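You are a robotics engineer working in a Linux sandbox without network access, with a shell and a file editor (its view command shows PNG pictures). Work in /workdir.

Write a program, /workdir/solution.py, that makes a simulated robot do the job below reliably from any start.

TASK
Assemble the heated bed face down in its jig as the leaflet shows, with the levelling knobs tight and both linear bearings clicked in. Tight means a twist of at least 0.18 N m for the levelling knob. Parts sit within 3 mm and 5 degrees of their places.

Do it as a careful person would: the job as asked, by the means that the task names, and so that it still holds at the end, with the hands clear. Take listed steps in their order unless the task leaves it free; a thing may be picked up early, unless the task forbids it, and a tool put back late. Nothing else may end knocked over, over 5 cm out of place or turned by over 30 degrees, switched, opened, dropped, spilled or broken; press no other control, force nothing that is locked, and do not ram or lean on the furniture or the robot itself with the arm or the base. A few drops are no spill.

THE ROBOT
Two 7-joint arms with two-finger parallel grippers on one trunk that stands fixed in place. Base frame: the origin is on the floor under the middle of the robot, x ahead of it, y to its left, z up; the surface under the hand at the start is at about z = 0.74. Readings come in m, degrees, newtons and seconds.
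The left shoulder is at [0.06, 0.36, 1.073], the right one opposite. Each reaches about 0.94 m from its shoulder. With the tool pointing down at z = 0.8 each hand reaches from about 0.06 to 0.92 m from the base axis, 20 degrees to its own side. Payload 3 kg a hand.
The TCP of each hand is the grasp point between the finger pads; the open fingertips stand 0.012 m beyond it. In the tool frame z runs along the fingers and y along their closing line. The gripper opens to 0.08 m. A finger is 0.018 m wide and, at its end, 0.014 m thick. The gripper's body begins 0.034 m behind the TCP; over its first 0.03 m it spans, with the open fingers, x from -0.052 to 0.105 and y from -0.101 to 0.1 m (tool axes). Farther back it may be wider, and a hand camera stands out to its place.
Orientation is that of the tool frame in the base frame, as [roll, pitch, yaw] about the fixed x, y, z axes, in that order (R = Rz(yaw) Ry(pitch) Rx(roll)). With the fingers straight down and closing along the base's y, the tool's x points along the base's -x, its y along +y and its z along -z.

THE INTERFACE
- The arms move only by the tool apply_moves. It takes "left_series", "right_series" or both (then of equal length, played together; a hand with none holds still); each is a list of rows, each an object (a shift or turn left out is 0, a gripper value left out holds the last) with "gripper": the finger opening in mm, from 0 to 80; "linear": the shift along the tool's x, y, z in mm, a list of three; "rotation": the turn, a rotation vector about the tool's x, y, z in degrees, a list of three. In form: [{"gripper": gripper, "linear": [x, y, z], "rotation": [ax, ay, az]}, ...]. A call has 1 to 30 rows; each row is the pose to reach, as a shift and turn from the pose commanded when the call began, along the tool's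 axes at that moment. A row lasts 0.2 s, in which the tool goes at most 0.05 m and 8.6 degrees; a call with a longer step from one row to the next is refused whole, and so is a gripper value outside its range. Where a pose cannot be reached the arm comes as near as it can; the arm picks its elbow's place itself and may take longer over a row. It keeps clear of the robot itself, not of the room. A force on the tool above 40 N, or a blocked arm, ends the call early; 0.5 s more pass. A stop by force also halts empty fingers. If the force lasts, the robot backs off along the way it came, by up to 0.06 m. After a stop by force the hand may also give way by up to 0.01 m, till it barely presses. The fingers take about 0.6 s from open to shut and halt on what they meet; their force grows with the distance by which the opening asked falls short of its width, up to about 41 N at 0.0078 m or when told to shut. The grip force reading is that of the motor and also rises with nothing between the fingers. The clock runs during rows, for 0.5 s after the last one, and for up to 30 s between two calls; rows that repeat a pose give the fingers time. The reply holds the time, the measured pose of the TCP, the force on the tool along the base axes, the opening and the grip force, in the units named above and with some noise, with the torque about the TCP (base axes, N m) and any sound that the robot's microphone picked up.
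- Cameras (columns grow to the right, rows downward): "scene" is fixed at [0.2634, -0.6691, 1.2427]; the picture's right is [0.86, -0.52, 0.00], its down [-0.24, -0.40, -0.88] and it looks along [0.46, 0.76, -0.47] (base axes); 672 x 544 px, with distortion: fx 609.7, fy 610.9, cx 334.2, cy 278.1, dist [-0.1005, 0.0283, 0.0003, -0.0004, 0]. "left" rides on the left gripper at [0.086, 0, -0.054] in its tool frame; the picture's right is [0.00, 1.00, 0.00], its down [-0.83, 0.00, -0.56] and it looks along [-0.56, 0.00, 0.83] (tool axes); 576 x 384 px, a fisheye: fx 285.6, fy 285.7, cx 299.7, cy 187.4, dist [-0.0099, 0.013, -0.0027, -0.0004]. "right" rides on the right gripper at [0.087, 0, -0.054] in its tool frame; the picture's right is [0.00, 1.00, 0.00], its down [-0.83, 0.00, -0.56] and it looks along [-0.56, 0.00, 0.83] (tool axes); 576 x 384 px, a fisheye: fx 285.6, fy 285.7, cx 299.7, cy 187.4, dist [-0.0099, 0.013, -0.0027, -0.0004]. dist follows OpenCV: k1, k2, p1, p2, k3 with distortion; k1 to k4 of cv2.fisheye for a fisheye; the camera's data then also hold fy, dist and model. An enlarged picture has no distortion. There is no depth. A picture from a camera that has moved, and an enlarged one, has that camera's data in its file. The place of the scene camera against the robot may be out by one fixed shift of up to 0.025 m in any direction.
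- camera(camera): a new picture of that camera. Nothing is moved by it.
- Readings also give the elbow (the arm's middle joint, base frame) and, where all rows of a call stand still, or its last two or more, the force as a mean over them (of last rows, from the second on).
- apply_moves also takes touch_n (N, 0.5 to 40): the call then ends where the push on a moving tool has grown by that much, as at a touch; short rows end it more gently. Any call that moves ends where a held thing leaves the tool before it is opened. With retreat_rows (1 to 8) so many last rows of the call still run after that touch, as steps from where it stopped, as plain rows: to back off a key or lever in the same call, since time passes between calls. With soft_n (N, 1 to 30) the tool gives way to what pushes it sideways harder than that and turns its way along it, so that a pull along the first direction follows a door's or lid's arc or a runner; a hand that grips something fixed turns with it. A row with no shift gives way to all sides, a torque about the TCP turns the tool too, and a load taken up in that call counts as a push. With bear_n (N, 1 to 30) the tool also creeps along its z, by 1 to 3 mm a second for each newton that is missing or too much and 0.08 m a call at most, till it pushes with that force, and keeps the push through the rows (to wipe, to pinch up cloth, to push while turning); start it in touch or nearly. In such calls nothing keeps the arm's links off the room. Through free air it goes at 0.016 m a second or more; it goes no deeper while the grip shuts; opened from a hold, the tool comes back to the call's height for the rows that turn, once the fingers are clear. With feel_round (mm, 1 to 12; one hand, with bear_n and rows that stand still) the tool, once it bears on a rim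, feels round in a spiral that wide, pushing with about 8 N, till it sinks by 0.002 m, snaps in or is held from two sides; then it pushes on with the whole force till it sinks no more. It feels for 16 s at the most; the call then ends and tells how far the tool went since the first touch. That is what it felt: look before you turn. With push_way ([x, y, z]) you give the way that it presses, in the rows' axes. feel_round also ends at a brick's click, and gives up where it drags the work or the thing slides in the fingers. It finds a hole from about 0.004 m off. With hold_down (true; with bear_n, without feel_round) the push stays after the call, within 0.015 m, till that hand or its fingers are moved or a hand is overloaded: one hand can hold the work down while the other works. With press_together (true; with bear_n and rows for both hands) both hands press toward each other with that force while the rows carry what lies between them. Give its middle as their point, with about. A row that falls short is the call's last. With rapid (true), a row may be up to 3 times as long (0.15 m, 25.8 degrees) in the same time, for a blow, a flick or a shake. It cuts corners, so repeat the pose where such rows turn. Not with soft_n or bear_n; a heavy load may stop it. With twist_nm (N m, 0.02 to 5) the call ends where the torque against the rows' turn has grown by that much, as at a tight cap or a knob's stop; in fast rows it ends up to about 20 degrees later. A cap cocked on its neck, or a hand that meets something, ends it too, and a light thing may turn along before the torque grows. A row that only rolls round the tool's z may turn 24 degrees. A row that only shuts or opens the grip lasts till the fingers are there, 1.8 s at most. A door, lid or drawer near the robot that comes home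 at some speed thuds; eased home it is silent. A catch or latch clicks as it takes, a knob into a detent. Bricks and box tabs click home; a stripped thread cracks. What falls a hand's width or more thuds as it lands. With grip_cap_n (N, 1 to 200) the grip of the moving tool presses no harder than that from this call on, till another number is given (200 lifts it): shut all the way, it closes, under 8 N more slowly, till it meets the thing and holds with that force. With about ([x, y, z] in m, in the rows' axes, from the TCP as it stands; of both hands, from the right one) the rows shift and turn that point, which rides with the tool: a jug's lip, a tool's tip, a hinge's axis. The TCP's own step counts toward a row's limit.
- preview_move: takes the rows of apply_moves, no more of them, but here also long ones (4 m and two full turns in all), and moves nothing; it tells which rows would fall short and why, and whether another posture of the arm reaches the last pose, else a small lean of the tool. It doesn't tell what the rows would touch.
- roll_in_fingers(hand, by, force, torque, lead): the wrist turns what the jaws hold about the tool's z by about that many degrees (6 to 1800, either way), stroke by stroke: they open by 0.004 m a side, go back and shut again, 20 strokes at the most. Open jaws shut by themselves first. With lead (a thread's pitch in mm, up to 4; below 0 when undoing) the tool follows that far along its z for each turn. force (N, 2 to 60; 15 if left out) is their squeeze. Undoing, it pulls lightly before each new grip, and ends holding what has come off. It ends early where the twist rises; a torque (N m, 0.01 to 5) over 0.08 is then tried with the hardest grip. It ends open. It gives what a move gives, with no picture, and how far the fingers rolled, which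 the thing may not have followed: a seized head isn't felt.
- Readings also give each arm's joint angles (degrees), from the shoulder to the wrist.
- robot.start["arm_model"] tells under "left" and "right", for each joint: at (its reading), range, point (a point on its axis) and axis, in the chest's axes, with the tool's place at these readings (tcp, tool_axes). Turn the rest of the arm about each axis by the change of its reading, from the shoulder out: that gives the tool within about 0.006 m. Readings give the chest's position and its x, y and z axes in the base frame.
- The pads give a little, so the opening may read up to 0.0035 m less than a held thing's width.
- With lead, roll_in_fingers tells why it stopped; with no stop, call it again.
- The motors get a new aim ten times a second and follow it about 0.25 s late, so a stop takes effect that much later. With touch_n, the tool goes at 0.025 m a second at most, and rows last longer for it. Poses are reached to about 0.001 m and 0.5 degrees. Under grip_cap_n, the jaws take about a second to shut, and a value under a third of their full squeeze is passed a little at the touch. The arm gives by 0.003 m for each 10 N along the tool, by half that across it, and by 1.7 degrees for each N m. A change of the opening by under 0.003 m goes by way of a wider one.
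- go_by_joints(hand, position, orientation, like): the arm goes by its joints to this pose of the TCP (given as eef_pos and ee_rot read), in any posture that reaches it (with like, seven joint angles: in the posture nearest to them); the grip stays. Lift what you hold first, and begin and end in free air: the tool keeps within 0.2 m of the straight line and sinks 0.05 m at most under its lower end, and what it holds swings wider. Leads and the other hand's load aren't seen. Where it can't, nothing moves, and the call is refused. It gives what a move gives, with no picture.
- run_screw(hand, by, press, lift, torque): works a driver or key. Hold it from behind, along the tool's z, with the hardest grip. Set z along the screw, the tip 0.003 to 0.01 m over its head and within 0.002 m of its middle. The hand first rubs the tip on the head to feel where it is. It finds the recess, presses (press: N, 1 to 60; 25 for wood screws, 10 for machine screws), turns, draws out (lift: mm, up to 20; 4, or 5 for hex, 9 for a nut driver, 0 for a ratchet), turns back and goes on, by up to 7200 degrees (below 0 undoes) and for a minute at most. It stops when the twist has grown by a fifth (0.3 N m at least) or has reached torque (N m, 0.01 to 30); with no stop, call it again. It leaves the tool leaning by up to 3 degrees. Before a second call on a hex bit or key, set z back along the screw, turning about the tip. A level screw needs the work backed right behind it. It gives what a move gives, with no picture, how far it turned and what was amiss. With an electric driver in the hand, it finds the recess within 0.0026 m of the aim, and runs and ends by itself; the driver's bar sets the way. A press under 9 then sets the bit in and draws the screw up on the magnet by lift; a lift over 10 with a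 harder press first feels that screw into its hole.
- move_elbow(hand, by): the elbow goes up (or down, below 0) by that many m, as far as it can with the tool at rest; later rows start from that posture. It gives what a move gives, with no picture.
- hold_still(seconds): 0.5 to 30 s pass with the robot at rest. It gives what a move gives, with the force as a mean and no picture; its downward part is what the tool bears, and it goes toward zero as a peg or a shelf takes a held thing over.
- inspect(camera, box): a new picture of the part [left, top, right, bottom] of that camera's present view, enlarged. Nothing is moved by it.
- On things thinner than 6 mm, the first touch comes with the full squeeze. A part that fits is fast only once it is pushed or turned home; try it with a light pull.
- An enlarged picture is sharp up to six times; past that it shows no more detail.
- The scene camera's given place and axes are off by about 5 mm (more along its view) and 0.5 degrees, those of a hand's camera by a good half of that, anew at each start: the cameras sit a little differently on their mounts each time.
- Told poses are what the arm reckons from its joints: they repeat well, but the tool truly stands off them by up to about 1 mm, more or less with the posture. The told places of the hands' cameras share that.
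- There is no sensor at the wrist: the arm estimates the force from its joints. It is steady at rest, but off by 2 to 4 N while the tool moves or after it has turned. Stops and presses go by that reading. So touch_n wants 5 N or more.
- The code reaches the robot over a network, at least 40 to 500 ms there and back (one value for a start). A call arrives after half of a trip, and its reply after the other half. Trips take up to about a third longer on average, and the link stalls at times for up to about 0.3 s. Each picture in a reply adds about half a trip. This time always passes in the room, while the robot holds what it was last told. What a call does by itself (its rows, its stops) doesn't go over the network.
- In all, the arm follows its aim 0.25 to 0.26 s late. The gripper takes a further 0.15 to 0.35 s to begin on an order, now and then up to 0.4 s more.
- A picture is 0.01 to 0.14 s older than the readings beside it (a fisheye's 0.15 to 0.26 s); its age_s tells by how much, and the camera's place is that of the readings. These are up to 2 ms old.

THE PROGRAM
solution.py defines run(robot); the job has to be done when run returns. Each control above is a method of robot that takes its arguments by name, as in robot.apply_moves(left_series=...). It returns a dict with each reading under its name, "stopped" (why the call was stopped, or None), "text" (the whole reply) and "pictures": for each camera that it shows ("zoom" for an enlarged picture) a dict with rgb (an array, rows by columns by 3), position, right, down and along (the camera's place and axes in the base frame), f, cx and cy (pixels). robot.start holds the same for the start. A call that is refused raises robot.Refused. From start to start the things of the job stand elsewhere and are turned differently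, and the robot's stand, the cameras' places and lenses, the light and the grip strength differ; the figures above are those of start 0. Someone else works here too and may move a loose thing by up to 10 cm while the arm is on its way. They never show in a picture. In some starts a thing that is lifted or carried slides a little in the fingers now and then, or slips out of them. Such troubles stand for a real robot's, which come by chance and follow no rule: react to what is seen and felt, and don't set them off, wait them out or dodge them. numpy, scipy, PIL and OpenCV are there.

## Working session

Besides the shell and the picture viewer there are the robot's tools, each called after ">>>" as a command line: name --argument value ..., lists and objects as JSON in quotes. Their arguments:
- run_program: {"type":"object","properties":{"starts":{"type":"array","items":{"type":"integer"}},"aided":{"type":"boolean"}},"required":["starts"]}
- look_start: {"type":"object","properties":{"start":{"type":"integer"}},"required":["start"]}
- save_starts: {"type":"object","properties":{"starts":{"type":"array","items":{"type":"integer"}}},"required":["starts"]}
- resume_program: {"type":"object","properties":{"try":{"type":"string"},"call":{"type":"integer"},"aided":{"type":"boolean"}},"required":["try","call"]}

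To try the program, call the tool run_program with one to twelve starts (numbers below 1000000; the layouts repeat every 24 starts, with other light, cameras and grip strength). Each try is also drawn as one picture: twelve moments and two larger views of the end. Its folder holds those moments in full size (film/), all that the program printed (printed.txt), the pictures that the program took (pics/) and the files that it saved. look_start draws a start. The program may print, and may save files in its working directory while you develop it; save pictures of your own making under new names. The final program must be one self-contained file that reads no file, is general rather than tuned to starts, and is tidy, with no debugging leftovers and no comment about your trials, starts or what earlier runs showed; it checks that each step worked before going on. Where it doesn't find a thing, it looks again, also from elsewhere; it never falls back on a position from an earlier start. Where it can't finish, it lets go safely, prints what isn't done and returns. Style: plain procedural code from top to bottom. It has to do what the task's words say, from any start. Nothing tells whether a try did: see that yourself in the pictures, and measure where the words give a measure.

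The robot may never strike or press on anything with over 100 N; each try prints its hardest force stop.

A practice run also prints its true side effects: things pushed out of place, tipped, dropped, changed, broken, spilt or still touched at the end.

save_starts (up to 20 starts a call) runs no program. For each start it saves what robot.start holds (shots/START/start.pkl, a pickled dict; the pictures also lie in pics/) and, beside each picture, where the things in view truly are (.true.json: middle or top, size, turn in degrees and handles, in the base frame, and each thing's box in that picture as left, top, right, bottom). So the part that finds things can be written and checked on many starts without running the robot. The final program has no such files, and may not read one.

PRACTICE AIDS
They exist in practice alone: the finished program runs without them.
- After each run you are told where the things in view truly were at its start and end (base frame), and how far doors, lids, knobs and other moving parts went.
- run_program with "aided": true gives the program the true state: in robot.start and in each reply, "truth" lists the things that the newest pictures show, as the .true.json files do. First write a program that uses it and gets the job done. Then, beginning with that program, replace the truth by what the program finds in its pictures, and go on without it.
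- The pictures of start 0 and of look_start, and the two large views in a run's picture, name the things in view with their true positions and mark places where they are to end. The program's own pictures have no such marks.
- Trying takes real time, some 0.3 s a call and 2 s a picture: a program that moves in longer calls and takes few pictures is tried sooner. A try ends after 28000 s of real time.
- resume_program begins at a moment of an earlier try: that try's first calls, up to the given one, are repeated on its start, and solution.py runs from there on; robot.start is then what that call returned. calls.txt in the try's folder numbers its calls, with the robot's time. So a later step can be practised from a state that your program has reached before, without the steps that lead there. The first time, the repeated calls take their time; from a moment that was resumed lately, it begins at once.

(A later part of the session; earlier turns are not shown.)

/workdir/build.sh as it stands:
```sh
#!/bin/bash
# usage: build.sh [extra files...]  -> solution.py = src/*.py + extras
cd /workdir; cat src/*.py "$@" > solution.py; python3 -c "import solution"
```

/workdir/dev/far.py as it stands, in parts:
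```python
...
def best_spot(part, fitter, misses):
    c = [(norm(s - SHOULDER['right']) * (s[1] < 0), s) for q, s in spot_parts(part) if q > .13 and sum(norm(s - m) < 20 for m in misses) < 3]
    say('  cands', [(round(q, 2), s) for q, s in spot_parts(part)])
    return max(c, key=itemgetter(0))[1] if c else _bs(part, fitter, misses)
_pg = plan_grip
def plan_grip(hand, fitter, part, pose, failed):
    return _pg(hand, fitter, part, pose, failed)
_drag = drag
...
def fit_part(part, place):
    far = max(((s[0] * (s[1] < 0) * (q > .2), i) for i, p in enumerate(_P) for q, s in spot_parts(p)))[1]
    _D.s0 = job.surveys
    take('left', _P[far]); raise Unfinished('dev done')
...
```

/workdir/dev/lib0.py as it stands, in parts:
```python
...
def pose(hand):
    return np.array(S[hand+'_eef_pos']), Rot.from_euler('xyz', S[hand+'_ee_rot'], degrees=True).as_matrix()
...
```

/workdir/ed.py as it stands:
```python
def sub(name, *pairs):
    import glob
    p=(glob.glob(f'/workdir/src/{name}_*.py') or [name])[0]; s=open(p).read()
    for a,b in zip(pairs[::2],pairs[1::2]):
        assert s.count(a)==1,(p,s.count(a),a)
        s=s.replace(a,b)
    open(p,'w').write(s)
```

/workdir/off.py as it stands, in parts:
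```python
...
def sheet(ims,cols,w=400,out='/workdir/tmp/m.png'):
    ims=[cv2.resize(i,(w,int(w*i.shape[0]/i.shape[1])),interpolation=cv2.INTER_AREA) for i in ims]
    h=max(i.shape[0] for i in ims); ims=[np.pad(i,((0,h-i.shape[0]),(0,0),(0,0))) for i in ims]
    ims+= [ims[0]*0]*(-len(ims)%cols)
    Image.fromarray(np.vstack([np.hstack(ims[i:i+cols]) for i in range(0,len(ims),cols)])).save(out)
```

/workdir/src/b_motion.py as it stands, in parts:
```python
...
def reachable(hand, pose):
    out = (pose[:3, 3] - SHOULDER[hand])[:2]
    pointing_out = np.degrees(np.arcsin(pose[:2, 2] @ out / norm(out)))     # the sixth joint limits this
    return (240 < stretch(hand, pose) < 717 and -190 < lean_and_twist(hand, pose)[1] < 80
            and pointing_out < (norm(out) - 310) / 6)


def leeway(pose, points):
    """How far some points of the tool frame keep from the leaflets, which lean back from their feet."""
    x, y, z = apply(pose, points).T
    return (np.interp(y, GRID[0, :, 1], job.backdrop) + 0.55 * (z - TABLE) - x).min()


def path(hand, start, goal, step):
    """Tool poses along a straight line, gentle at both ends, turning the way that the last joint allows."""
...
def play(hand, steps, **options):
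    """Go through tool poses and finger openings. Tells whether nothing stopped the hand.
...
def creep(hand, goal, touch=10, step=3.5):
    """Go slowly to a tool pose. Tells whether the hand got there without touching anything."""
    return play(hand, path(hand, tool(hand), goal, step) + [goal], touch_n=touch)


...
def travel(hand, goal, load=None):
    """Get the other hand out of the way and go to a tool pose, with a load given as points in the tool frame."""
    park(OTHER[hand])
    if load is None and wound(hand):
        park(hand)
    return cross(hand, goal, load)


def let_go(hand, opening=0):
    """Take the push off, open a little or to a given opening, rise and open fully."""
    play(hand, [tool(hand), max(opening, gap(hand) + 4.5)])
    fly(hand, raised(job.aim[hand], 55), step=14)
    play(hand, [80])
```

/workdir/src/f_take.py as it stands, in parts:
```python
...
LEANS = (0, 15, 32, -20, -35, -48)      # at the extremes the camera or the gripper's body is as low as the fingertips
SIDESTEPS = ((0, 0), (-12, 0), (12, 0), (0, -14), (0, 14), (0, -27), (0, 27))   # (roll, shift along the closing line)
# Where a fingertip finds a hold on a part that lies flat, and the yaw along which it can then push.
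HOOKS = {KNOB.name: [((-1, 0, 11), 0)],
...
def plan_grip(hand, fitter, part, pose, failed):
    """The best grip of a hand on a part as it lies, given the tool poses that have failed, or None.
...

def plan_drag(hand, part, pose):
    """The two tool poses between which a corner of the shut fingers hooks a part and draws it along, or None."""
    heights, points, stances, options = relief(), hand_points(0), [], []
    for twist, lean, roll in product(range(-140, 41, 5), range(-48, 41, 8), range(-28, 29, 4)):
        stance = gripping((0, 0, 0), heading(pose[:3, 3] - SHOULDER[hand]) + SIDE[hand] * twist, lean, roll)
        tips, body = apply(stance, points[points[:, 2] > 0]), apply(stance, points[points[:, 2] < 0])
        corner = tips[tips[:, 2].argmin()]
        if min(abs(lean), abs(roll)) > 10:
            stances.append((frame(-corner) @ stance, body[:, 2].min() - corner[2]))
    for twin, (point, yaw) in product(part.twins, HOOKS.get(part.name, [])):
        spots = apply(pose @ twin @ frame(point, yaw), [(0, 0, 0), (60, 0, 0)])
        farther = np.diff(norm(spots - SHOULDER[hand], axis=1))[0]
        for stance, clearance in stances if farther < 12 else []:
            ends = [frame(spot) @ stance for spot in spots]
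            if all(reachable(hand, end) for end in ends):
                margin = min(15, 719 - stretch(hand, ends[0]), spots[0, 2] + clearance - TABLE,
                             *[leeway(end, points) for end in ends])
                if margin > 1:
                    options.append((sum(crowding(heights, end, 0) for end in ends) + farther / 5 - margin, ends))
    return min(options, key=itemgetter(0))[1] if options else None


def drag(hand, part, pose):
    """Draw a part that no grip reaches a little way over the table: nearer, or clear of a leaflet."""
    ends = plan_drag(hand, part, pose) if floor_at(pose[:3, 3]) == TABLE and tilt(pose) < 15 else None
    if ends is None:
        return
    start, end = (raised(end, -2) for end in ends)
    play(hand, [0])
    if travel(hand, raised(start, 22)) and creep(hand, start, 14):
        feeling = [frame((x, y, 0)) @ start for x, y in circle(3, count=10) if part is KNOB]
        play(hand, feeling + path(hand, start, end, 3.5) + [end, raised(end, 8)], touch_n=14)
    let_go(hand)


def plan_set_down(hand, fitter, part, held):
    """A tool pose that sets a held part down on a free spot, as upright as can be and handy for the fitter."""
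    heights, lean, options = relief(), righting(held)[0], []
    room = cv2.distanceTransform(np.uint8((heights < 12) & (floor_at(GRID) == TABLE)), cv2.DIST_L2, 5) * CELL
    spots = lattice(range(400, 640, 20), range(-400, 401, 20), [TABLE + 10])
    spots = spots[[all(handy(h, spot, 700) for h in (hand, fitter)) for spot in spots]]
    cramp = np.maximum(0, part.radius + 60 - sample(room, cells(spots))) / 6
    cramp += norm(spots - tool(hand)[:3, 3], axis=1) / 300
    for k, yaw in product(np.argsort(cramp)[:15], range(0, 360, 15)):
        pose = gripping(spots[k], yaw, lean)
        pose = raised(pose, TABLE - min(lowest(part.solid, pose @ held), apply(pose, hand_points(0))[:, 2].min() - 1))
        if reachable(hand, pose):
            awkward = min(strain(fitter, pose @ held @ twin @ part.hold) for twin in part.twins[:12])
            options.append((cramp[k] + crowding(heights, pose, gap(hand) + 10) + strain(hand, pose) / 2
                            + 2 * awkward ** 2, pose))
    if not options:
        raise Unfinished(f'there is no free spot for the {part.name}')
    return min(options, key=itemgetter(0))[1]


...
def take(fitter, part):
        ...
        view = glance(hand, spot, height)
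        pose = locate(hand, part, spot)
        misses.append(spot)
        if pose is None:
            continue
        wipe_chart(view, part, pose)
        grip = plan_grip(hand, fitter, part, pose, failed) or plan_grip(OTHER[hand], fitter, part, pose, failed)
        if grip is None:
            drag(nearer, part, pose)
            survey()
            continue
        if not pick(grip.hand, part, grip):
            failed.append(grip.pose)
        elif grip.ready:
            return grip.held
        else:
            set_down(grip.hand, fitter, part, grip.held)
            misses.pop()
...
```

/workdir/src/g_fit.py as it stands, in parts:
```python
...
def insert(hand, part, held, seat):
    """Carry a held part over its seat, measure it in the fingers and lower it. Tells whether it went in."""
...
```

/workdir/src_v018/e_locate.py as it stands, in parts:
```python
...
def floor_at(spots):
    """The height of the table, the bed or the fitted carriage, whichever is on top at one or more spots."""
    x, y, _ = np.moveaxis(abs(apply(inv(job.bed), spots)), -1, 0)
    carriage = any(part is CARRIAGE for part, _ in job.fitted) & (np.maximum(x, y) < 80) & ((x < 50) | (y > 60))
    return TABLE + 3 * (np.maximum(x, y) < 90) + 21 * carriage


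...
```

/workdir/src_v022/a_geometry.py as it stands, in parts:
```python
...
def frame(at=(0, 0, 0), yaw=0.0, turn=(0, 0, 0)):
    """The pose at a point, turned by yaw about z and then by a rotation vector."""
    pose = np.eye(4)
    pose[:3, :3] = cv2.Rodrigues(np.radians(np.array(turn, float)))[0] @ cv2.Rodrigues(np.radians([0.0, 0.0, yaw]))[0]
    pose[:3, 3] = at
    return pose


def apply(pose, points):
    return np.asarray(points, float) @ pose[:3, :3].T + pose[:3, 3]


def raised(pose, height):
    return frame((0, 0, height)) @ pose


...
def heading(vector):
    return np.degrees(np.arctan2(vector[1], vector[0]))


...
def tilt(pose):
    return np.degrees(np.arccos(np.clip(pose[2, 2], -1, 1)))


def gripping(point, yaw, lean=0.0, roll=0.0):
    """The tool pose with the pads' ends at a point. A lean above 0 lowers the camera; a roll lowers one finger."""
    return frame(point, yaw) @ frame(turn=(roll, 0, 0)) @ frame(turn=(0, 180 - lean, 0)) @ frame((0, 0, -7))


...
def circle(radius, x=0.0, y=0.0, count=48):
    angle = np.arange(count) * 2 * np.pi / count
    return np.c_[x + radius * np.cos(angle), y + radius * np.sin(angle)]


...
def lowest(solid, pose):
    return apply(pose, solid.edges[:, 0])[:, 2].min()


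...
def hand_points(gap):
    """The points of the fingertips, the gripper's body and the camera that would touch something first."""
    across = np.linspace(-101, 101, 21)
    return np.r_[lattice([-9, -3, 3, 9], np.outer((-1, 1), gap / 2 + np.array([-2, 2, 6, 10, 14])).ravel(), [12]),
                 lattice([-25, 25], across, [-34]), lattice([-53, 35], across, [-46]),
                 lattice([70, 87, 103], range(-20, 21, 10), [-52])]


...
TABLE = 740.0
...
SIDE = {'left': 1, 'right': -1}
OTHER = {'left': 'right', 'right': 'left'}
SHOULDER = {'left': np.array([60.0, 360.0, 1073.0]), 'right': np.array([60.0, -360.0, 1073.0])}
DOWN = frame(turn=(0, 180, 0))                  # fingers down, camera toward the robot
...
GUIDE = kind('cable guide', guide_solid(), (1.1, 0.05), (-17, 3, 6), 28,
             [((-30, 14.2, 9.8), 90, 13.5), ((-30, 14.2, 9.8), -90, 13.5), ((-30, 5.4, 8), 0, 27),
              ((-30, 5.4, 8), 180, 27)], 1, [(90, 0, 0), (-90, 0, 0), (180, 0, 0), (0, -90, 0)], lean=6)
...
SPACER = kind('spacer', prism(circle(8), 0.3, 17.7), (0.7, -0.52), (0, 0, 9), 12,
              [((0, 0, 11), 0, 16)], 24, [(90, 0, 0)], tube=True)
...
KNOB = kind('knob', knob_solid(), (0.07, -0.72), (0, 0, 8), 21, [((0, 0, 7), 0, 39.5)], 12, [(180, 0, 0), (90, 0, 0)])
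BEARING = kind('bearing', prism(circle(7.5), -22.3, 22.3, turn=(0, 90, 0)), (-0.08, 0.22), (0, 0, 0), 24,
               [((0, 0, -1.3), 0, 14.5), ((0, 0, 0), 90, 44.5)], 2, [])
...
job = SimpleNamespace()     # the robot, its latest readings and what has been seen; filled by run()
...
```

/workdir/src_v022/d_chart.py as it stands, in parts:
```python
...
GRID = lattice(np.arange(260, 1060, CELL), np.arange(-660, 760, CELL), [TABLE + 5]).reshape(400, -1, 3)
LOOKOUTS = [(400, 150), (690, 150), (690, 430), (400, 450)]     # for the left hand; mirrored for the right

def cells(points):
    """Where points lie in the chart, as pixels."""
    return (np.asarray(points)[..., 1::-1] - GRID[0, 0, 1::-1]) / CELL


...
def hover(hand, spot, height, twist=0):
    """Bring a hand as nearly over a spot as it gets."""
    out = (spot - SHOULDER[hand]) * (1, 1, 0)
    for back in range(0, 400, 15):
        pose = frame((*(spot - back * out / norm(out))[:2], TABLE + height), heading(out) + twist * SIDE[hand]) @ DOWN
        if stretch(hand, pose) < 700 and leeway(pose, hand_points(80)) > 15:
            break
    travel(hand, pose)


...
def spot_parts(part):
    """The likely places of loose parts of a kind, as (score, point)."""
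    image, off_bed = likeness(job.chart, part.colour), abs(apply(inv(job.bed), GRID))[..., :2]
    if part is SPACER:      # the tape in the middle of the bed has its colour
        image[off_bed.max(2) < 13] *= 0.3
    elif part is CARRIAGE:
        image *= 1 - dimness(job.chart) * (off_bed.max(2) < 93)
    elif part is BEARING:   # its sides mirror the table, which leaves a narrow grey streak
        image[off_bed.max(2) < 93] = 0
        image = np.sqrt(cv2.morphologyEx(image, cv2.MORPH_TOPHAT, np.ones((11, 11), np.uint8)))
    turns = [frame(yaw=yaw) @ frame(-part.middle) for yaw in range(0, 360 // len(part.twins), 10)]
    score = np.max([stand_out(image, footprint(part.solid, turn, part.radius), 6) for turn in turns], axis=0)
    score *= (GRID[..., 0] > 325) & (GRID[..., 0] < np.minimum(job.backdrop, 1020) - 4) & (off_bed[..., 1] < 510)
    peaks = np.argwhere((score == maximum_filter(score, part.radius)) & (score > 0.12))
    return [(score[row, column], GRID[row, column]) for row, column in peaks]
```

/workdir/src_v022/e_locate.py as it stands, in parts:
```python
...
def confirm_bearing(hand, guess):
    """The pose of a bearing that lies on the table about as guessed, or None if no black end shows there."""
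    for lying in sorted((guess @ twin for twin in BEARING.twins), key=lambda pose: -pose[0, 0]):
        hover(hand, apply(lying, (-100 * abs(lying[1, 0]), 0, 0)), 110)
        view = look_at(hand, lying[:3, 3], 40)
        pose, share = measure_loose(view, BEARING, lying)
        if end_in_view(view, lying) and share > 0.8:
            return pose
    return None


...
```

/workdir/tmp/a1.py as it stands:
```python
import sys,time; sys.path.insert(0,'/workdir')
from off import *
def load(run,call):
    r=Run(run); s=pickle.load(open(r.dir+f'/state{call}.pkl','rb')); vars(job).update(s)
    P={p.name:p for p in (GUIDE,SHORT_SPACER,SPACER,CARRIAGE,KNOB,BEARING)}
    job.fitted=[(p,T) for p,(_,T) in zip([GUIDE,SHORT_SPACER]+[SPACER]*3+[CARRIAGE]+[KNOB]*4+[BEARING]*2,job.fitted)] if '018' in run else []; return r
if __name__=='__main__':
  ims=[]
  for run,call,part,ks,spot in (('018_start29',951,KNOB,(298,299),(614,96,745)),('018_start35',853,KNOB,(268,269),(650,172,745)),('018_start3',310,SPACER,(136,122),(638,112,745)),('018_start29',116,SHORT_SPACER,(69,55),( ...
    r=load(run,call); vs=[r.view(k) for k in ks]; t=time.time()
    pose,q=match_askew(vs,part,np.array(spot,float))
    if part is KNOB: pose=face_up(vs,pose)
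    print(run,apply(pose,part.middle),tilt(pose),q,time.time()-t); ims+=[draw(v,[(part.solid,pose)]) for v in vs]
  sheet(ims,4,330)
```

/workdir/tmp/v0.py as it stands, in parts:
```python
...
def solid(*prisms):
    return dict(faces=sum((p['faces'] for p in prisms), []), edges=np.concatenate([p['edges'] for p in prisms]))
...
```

```bash
cd /workdir && python3 - <<'E'
from ed import sub
sub('e', '''key=lambda pose: -pose[0, 0]):
        hover(hand, apply(lying, (-100 * abs(lying[1, 0]), 0, 0)), 110)''', '''key=lambda pose: apply(inv(pose), SHOULDER[hand])[0]):
        hover(hand, apply(lying, (-100, 0, 0)), 110)''')
p='src/f_take.py'; s=open(p).read()
a=s.index('def drag('); b=s.index('def plan_set_down')
s=s[:a]+'''def plan_pinch(hand, part, pose):
    """The two tool poses between which the fingers, at the arm's full reach, draw a part by its near side, or None."""
    lane = frame((*SHOULDER[hand][:2], TABLE), heading(apply(pose, part.middle) - SHOULDER[hand]))
    out = apply(inv(lane) @ pose, part.solid.edges[:, 0])[:, 0]
    for x in np.arange(out.mean(), out.min() + 3, -2):
        ends = [lane @ gripping((x - back, 0, 10.5), 180, min(LEANS)) for back in (0, DRAG)]
        if all(reachable(hand, end) and leeway(end, hand_points(80)) > 1 for end in ends):
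            return ends
    return None


def drag(hand, part, pose):
    """Draw a part that no grip reaches a little way over the table: nearer, or clear of a leaflet."""
    pinch = plan_pinch(hand, part, pose)
    start, end = pinch or plan_hook(hand, part, pose) or (None, None)
    if start is None:
        return
    play(hand, [70 if pinch else 0])
    if travel(hand, raised(start, 22)) and creep(hand, start, 14):
        play(hand, [0] if pinch else [frame((x, y, 0)) @ start for x, y in circle(3, count=10) if part is KNOB])
        play(hand, path(hand, start, end, 3.5) + [end], touch_n=14)
    let_go(hand)


'''+s[b:]
open(p,'w').write(s)
sub('f', 'def plan_drag(', 'def plan_hook(', "[(0, 0, 0), (60, 0, 0)])", "[(0, 0, 0), (DRAG, 0, 0)])",
 "stances if farther < 12 else []:", "stances if farther < 12 and tilt(pose) < 15 else []:",
 "+ farther / 5 - margin, ends))", "+ farther / 5 - margin,\n                                    [raised(end, -2) for end in ends]))",
 "# Where a fingertip finds", "DRAG = 60\n# Where a fingertip finds",
 '''            drag(nearer, part, pose)
''', '''            if floor_at(spot) == TABLE:
                drag(nearer, part, pose)
''')
sub('dev/hook.py','plan_drag','plan_hook plan_pinch')
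E
awk 'length>120{print FILENAME": "FNR}' src/*.py; sed -n '/^def confirm_bearing/,/^def locate/p' src/e_locate.py
```

```text
def confirm_bearing(hand, guess):
    """The pose of a bearing that lies on the table about as guessed, or None if no black end shows there."""
    for lying in sorted((guess @ twin for twin in BEARING.twins), key=lambda pose: apply(inv(pose), SHOULDER[hand])[0]):
        hover(hand, apply(lying, (-100, 0, 0)), 110)
        view = look_at(hand, lying[:3, 3], 40)
        pose, share = measure_loose(view, BEARING, lying)
        if end_in_view(view, lying) and share > 0.8:
            return pose
    return None


def locate(hand, part, spot):
```

```bash
cd /workdir && cat > tmp/b5.py <<'E'
import sys; sys.path.insert(0,'/workdir/tmp')
from a1 import *
from multiprocessing import Pool
def chart_im():
    c=job.chart; im=np.dstack([c.light*(1+c.colour[...,0]*.66),c.light*(1-c.colour.sum(2)/3),c.light*(1+c.colour[...,1]*.66)]); im=np.uint8(np.clip(im*150,0,255)).copy()
    for j,x in enumerate(job.backdrop): im[min(399,int((x-260)/2)),j]=(255,0,0)
    return im
PARTS=[GUIDE,SPACER,KNOB,BEARING]
def one(a):
    i,x,y,yaw=a; part=PARTS[i]; pose=frame((x,y,0),yaw)@frame(-part.middle); pose=raised(pose,TABLE-lowest(part.solid,pose))
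    spot=np.array([x,y,745]); nearer=min(SIDE,key=lambda h:norm(spot-SHOULDER[h]))
    if plan_grip(nearer,'left',part,pose,[]) or plan_grip(OTHER[nearer],'left',part,pose,[]): return 0
    if plan_pinch(nearer,part,pose): return 1
    return 2 if plan_hook(nearer,part,pose) else 3
if __name__=='__main__':
  ims=[]; rng=np.random.default_rng(0); cv2.setNumThreads(0)
  for run in ('023_start9','023_start39'):
    r=load(run,33); im=chart_im(); A=[]
    free=cv2.distanceTransform(np.uint8(GRID[...,0]<job.backdrop),cv2.DIST_L2,5)*2+5
    while len(A)<260:
        i,x,y=rng.integers(4),rng.uniform(270,960),job.bed[1,3]+rng.uniform(-480,380)
        D=min(norm((np.array([x,y,0])-s)[:2]) for s in SHOULDER.values()); f=free[int((x-260)/2),int((y+660)/2)]
        if D<892 and f>PARTS[i].radius+20 and (D>820 or f<90 or D<380): A.append((i,x,y,rng.uniform(0,360)))
    with Pool(8) as p: R=p.map(one,A)
    for a,k in zip(A,R):
        cv2.circle(im,tuple(np.int32(cells([a[1],a[2],0])).tolist()),3,[(0,160,0),(0,0,255),(255,160,0),(255,0,0)][k],-1)
        if k==3: print(run,PARTS[a[0]].name,np.round(a[1:]),round(min(norm((np.array([a[1],a[2],0])-s)[:2]) for s in SHOULDER.values())))
    ims.append(im[::-1,::-1])
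  sheet(ims,1,1000)
E
nproc; OMP_NUM_THREADS=1 timeout 550 python3 tmp/b5.py
```

```text
2
023_start9 bearing [ 938. -229.  311.] 888
023_start39 knob [ 903. -272.  349.] 847
023_start39 bearing [ 884. -267.  348.] 830
023_start39 bearing [927. 431. 235.] 870
023_start39 cable guide [906. 425. 252.] 849
```

View /workdir/tmp/m.png

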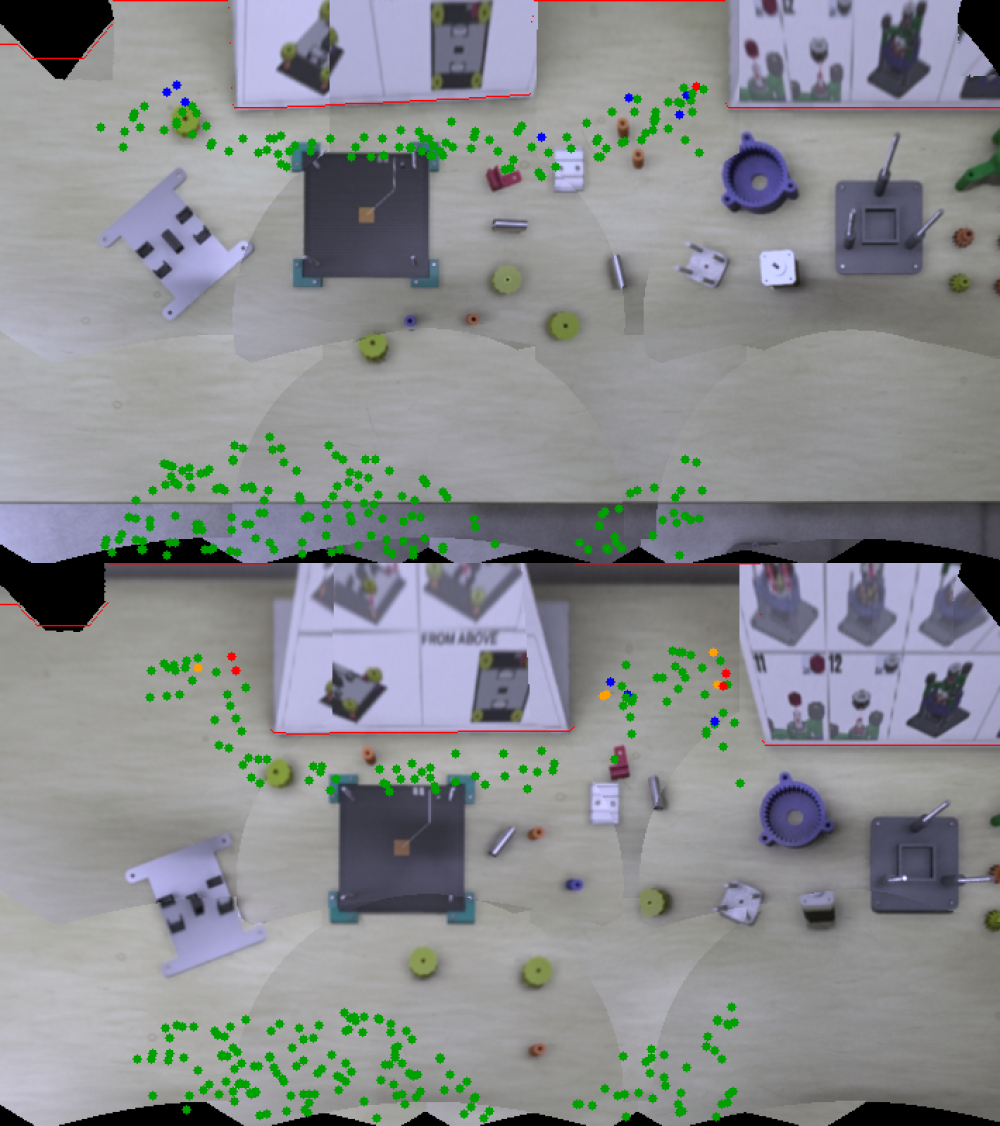

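```bash
cd /workdir && python3 - <<'E'
from ed import sub
sub('d', '''    for back in range(0, 400, 15):
        pose = frame((*(spot - back * out / norm(out))[:2], TABLE + height), heading(out) + twist * SIDE[hand]) @ DOWN
''', '''    for distance in np.arange(max(norm(out), 330), 320, -15):
        x, y, _ = SHOULDER[hand] + distance * out / norm(out)
        pose = frame((x, y, TABLE + height), heading(out) + twist * SIDE[hand]) @ DOWN
''', '''    score *= (GRID[..., 0] > 325) & (GRID[..., 0] < np.minimum(job.backdrop, 1020) - 4) & (off_bed[..., 1] < 510)''',
'''    score *= (GRID[..., 0] < np.minimum(job.backdrop, 1020) - 4) & (off_bed < WORKPLACE).all(2)''',
'''LOOKOUTS = [''', '''WORKPLACE = (400, 510)      # how far from the bed's middle its parts are sought, along x and y
LOOKOUTS = [''')
sub('dev/far.py', "return _pg(hand", "return None if _FORCE and not getattr(_D, 'drags', 0) and part is not GUIDE else _pg(hand",
 "norm(s - SHOULDER['right']) * (s[1] < 0)", "s[0]", "s[0] * (s[1] < 0) * (q > .2)", "s[0] * (q > .3)", "_P = [", "_FORCE = True\n_P = [")
E
./build.sh dev/hook.py dev/far.py
```

```text
(no output)
```

>>> run_program --starts '[28,9,16]' --aided true

```text
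start 28: the program ran to its end; ended at 75 s after 50 calls; force stops 0; side effects: none; picture: runs/024_start28/film.png
truly, at the start (base frame, m): cable guide middle [0.915, -0.229, 0.747], turned 136.0 degrees; short silicone spacer middle [0.825, 0.053, 0.747], turned 20.0 degrees; silicone spacer middle [0.736, -0.158, 0.749], turned -169.0 degrees; silicone spacer middle [0.514, 0.05, 0.749], turned 44.0 degrees; silicone spacer middle [0.767, -0.344, 0.749], turned -99.0 degrees; bed carriage middle [0.575, 0.341, 0.749], turned 10.0 degrees; linear bearing middle [0.623, -0.058, 0.747], turned -157.0 degrees; linear bearing middle [0.517, -0.106, 0.747], turned 58.0 degrees; levelling knob middle [0.548, -0.252, 0.747], turned -164.0 degrees; levelling knob middle [0.641, -0.147, 0.747], turned -106.0 degrees; levelling knob middle [0.726, -0.079, 0.747], turned -86.0 degrees; levelling knob middle [0.776, 0.285, 0.747], turned -19.0 degrees; pinned planet carrier middle [0.63, -0.395, 0.755], turned -70.0 degrees; heated bed middle [0.705, 0.09, 0.758], turned -90.0 degrees; bare stepper motor middle [0.62, -0.505, 0.771], turned -86.0 degrees; ring gear housing middle [0.757, -0.468, 0.751], turned -78.0 degrees
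truly, at the end (base frame, m): cable guide middle [0.422, -0.032, 0.747], turned -179.0 degrees; short silicone spacer middle [0.825, 0.053, 0.747], turned 20.0 degrees; silicone spacer middle [0.736, -0.158, 0.749], turned -169.0 degrees; silicone spacer middle [0.514, 0.05, 0.749], turned 44.0 degrees; silicone spacer middle [0.767, -0.344, 0.749], turned -99.0 degrees; bed carriage middle [0.575, 0.341, 0.749], turned 10.0 degrees; linear bearing middle [0.623, -0.058, 0.747], turned -157.0 degrees; linear bearing middle [0.517, -0.106, 0.747], turned 58.0 degrees; levelling knob middle [0.548, -0.252, 0.747], turned -164.0 degrees; levelling knob middle [0.641, -0.147, 0.747], turned -106.0 degrees; levelling knob middle [0.726, -0.079, 0.747], turned -86.0 degrees; levelling knob middle [0.776, 0.285, 0.747], turned -19.0 degrees; bare stepper motor middle [0.62, -0.505, 0.771], turned -86.0 degrees; pinned planet carrier middle [0.63, -0.395, 0.755], turned -70.0 degrees; ring gear housing middle [0.757, -0.468, 0.751], turned -78.0 degrees; bearing bridge middle [0.778, -0.806, 0.758], turned -98.0 degrees
Stopped: dev done. Not done: cable guide, short spacer, spacer, spacer, spacer, carriage, knob, knob, knob, knob, bearing, bearing

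start 9: the program ran to its end; ended at 143 s after 73 calls; force stops 0; side effects: none; picture: runs/024_start9/film.png
truly, at the start (base frame, m): cable guide middle [0.81, 0.042, 0.747], turned -69.0 degrees; short silicone spacer middle [0.602, 0.176, 0.747], turned -3.0 degrees; silicone spacer middle [0.605, 0.089, 0.749], turned -82.0 degrees; silicone spacer middle [0.829, -0.148, 0.749], turned 15.0 degrees; silicone spacer middle [0.872, -0.127, 0.749], turned 78.0 degrees; bed carriage middle [0.713, 0.513, 0.749], turned -138.0 degrees; linear bearing middle [0.672, -0.12, 0.747], turned -166.0 degrees; linear bearing middle [0.739, 0.036, 0.747], turned 87.0 degrees; levelling knob middle [0.566, 0.229, 0.747], turned 28.0 degrees; levelling knob middle [0.596, -0.04, 0.747], turned 149.0 degrees; levelling knob middle [0.66, 0.041, 0.747], turned 122.0 degrees; levelling knob middle [0.885, 0.496, 0.747], turned -135.0 degrees; pinned planet carrier middle [0.68, -0.245, 0.755], turned -70.0 degrees; bare stepper motor middle [0.67, -0.355, 0.771], turned -86.0 degrees; heated bed middle [0.755, 0.24, 0.758], turned -90.0 degrees; ring gear housing middle [0.807, -0.318, 0.751], turned -78.0 degrees
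truly, at the end (base frame, m): cable guide middle [0.81, 0.042, 0.747], turned -69.0 degrees; short silicone spacer middle [0.602, 0.176, 0.747], turned -3.0 degrees; silicone spacer middle [0.605, 0.089, 0.749], turned -82.0 degrees; silicone spacer middle [0.829, -0.148, 0.749], turned 15.0 degrees; silicone spacer middle [0.872, -0.127, 0.749], turned 78.0 degrees; bed carriage middle [0.697, 0.51, 0.749], turned -141.0 degrees; linear bearing middle [0.672, -0.12, 0.747], turned -166.0 degrees; linear bearing middle [0.739, 0.036, 0.747], turned 87.0 degrees; levelling knob middle [0.566, 0.229, 0.747], turned 28.0 degrees; levelling knob middle [0.596, -0.04, 0.747], turned 149.0 degrees; levelling knob middle [0.66, 0.041, 0.747], turned 122.0 degrees; levelling knob middle [0.826, 0.487, 0.747], turned -135.0 degrees; bare stepper motor middle [0.67, -0.355, 0.771], turned -86.0 degrees; bearing bridge middle [0.828, -0.656, 0.758], turned -98.0 degrees; pinned planet carrier middle [0.68, -0.245, 0.755], turned -70.0 degrees; ring gear housing middle [0.807, -0.318, 0.751], turned -78.0 degrees
Stopped: dev done. Not done: cable guide, short spacer, spacer, spacer, spacer, carriage, knob, knob, knob, knob, bearing, bearing

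start 16: the program ran to its end; ended at 239 s after 189 calls; force stops 0; side effects: none; picture: runs/024_start16/film.png
truly, at the start (base frame, m): cable guide middle [0.662, -0.177, 0.747], turned 168.0 degrees; short silicone spacer middle [0.565, -0.056, 0.747], turned -146.0 degrees; silicone spacer middle [0.576, 0.201, 0.749], turned 15.0 degrees; silicone spacer middle [0.58, -0.14, 0.749], turned 46.0 degrees; silicone spacer middle [0.516, 0.058, 0.749], turned -178.0 degrees; bed carriage middle [0.587, 0.443, 0.749], turned 17.0 degrees; linear bearing middle [0.767, -0.014, 0.747], turned 166.0 degrees; linear bearing middle [0.836, -0.003, 0.747], turned 75.0 degrees; levelling knob middle [0.801, -0.166, 0.747], turned 17.0 degrees; levelling knob middle [0.515, -0.175, 0.747], turned 142.0 degrees; levelling knob middle [0.644, -0.061, 0.747], turned -30.0 degrees; levelling knob middle [0.514, 0.134, 0.747], turned 102.0 degrees; heated bed middle [0.705, 0.19, 0.758], turned -90.0 degrees; bare stepper motor middle [0.62, -0.405, 0.771], turned -86.0 degrees; pinned planet carrier middle [0.63, -0.295, 0.755], turned -70.0 degrees; ring gear housing middle [0.757, -0.368, 0.751], turned -78.0 degrees
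truly, at the end (base frame, m): cable guide middle [0.662, -0.177, 0.747], turned 168.0 degrees; short silicone spacer middle [0.565, -0.056, 0.747], turned -146.0 degrees; silicone spacer middle [0.576, 0.201, 0.749], turned 15.0 degrees; silicone spacer middle [0.58, -0.14, 0.749], turned 46.0 degrees; silicone spacer middle [0.516, 0.058, 0.749], turned -178.0 degrees; bed carriage middle [0.587, 0.443, 0.749], turned 17.0 degrees; linear bearing middle [0.767, -0.014, 0.747], turned 166.0 degrees; linear bearing middle [0.836, -0.003, 0.747], turned 75.0 degrees; levelling knob middle [0.801, -0.166, 0.747], turned 17.0 degrees; levelling knob middle [0.515, -0.175, 0.747], turned 142.0 degrees; levelling knob middle [0.644, -0.061, 0.747], turned -30.0 degrees; levelling knob middle [0.514, 0.134, 0.747], turned 102.0 degrees; bare stepper motor middle [0.62, -0.405, 0.771], turned -86.0 degrees; pinned planet carrier middle [0.63, -0.295, 0.755], turned -70.0 degrees; ring gear housing middle [0.757, -0.368, 0.751], turned -78.0 degrees; bearing bridge middle [0.778, -0.706, 0.758], turned -98.0 degrees
Stopped: no bearing could be found and taken. Not done: cable guide, short spacer, spacer, spacer, spacer, carriage, knob, knob, knob, knob, bearing, bearing
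```

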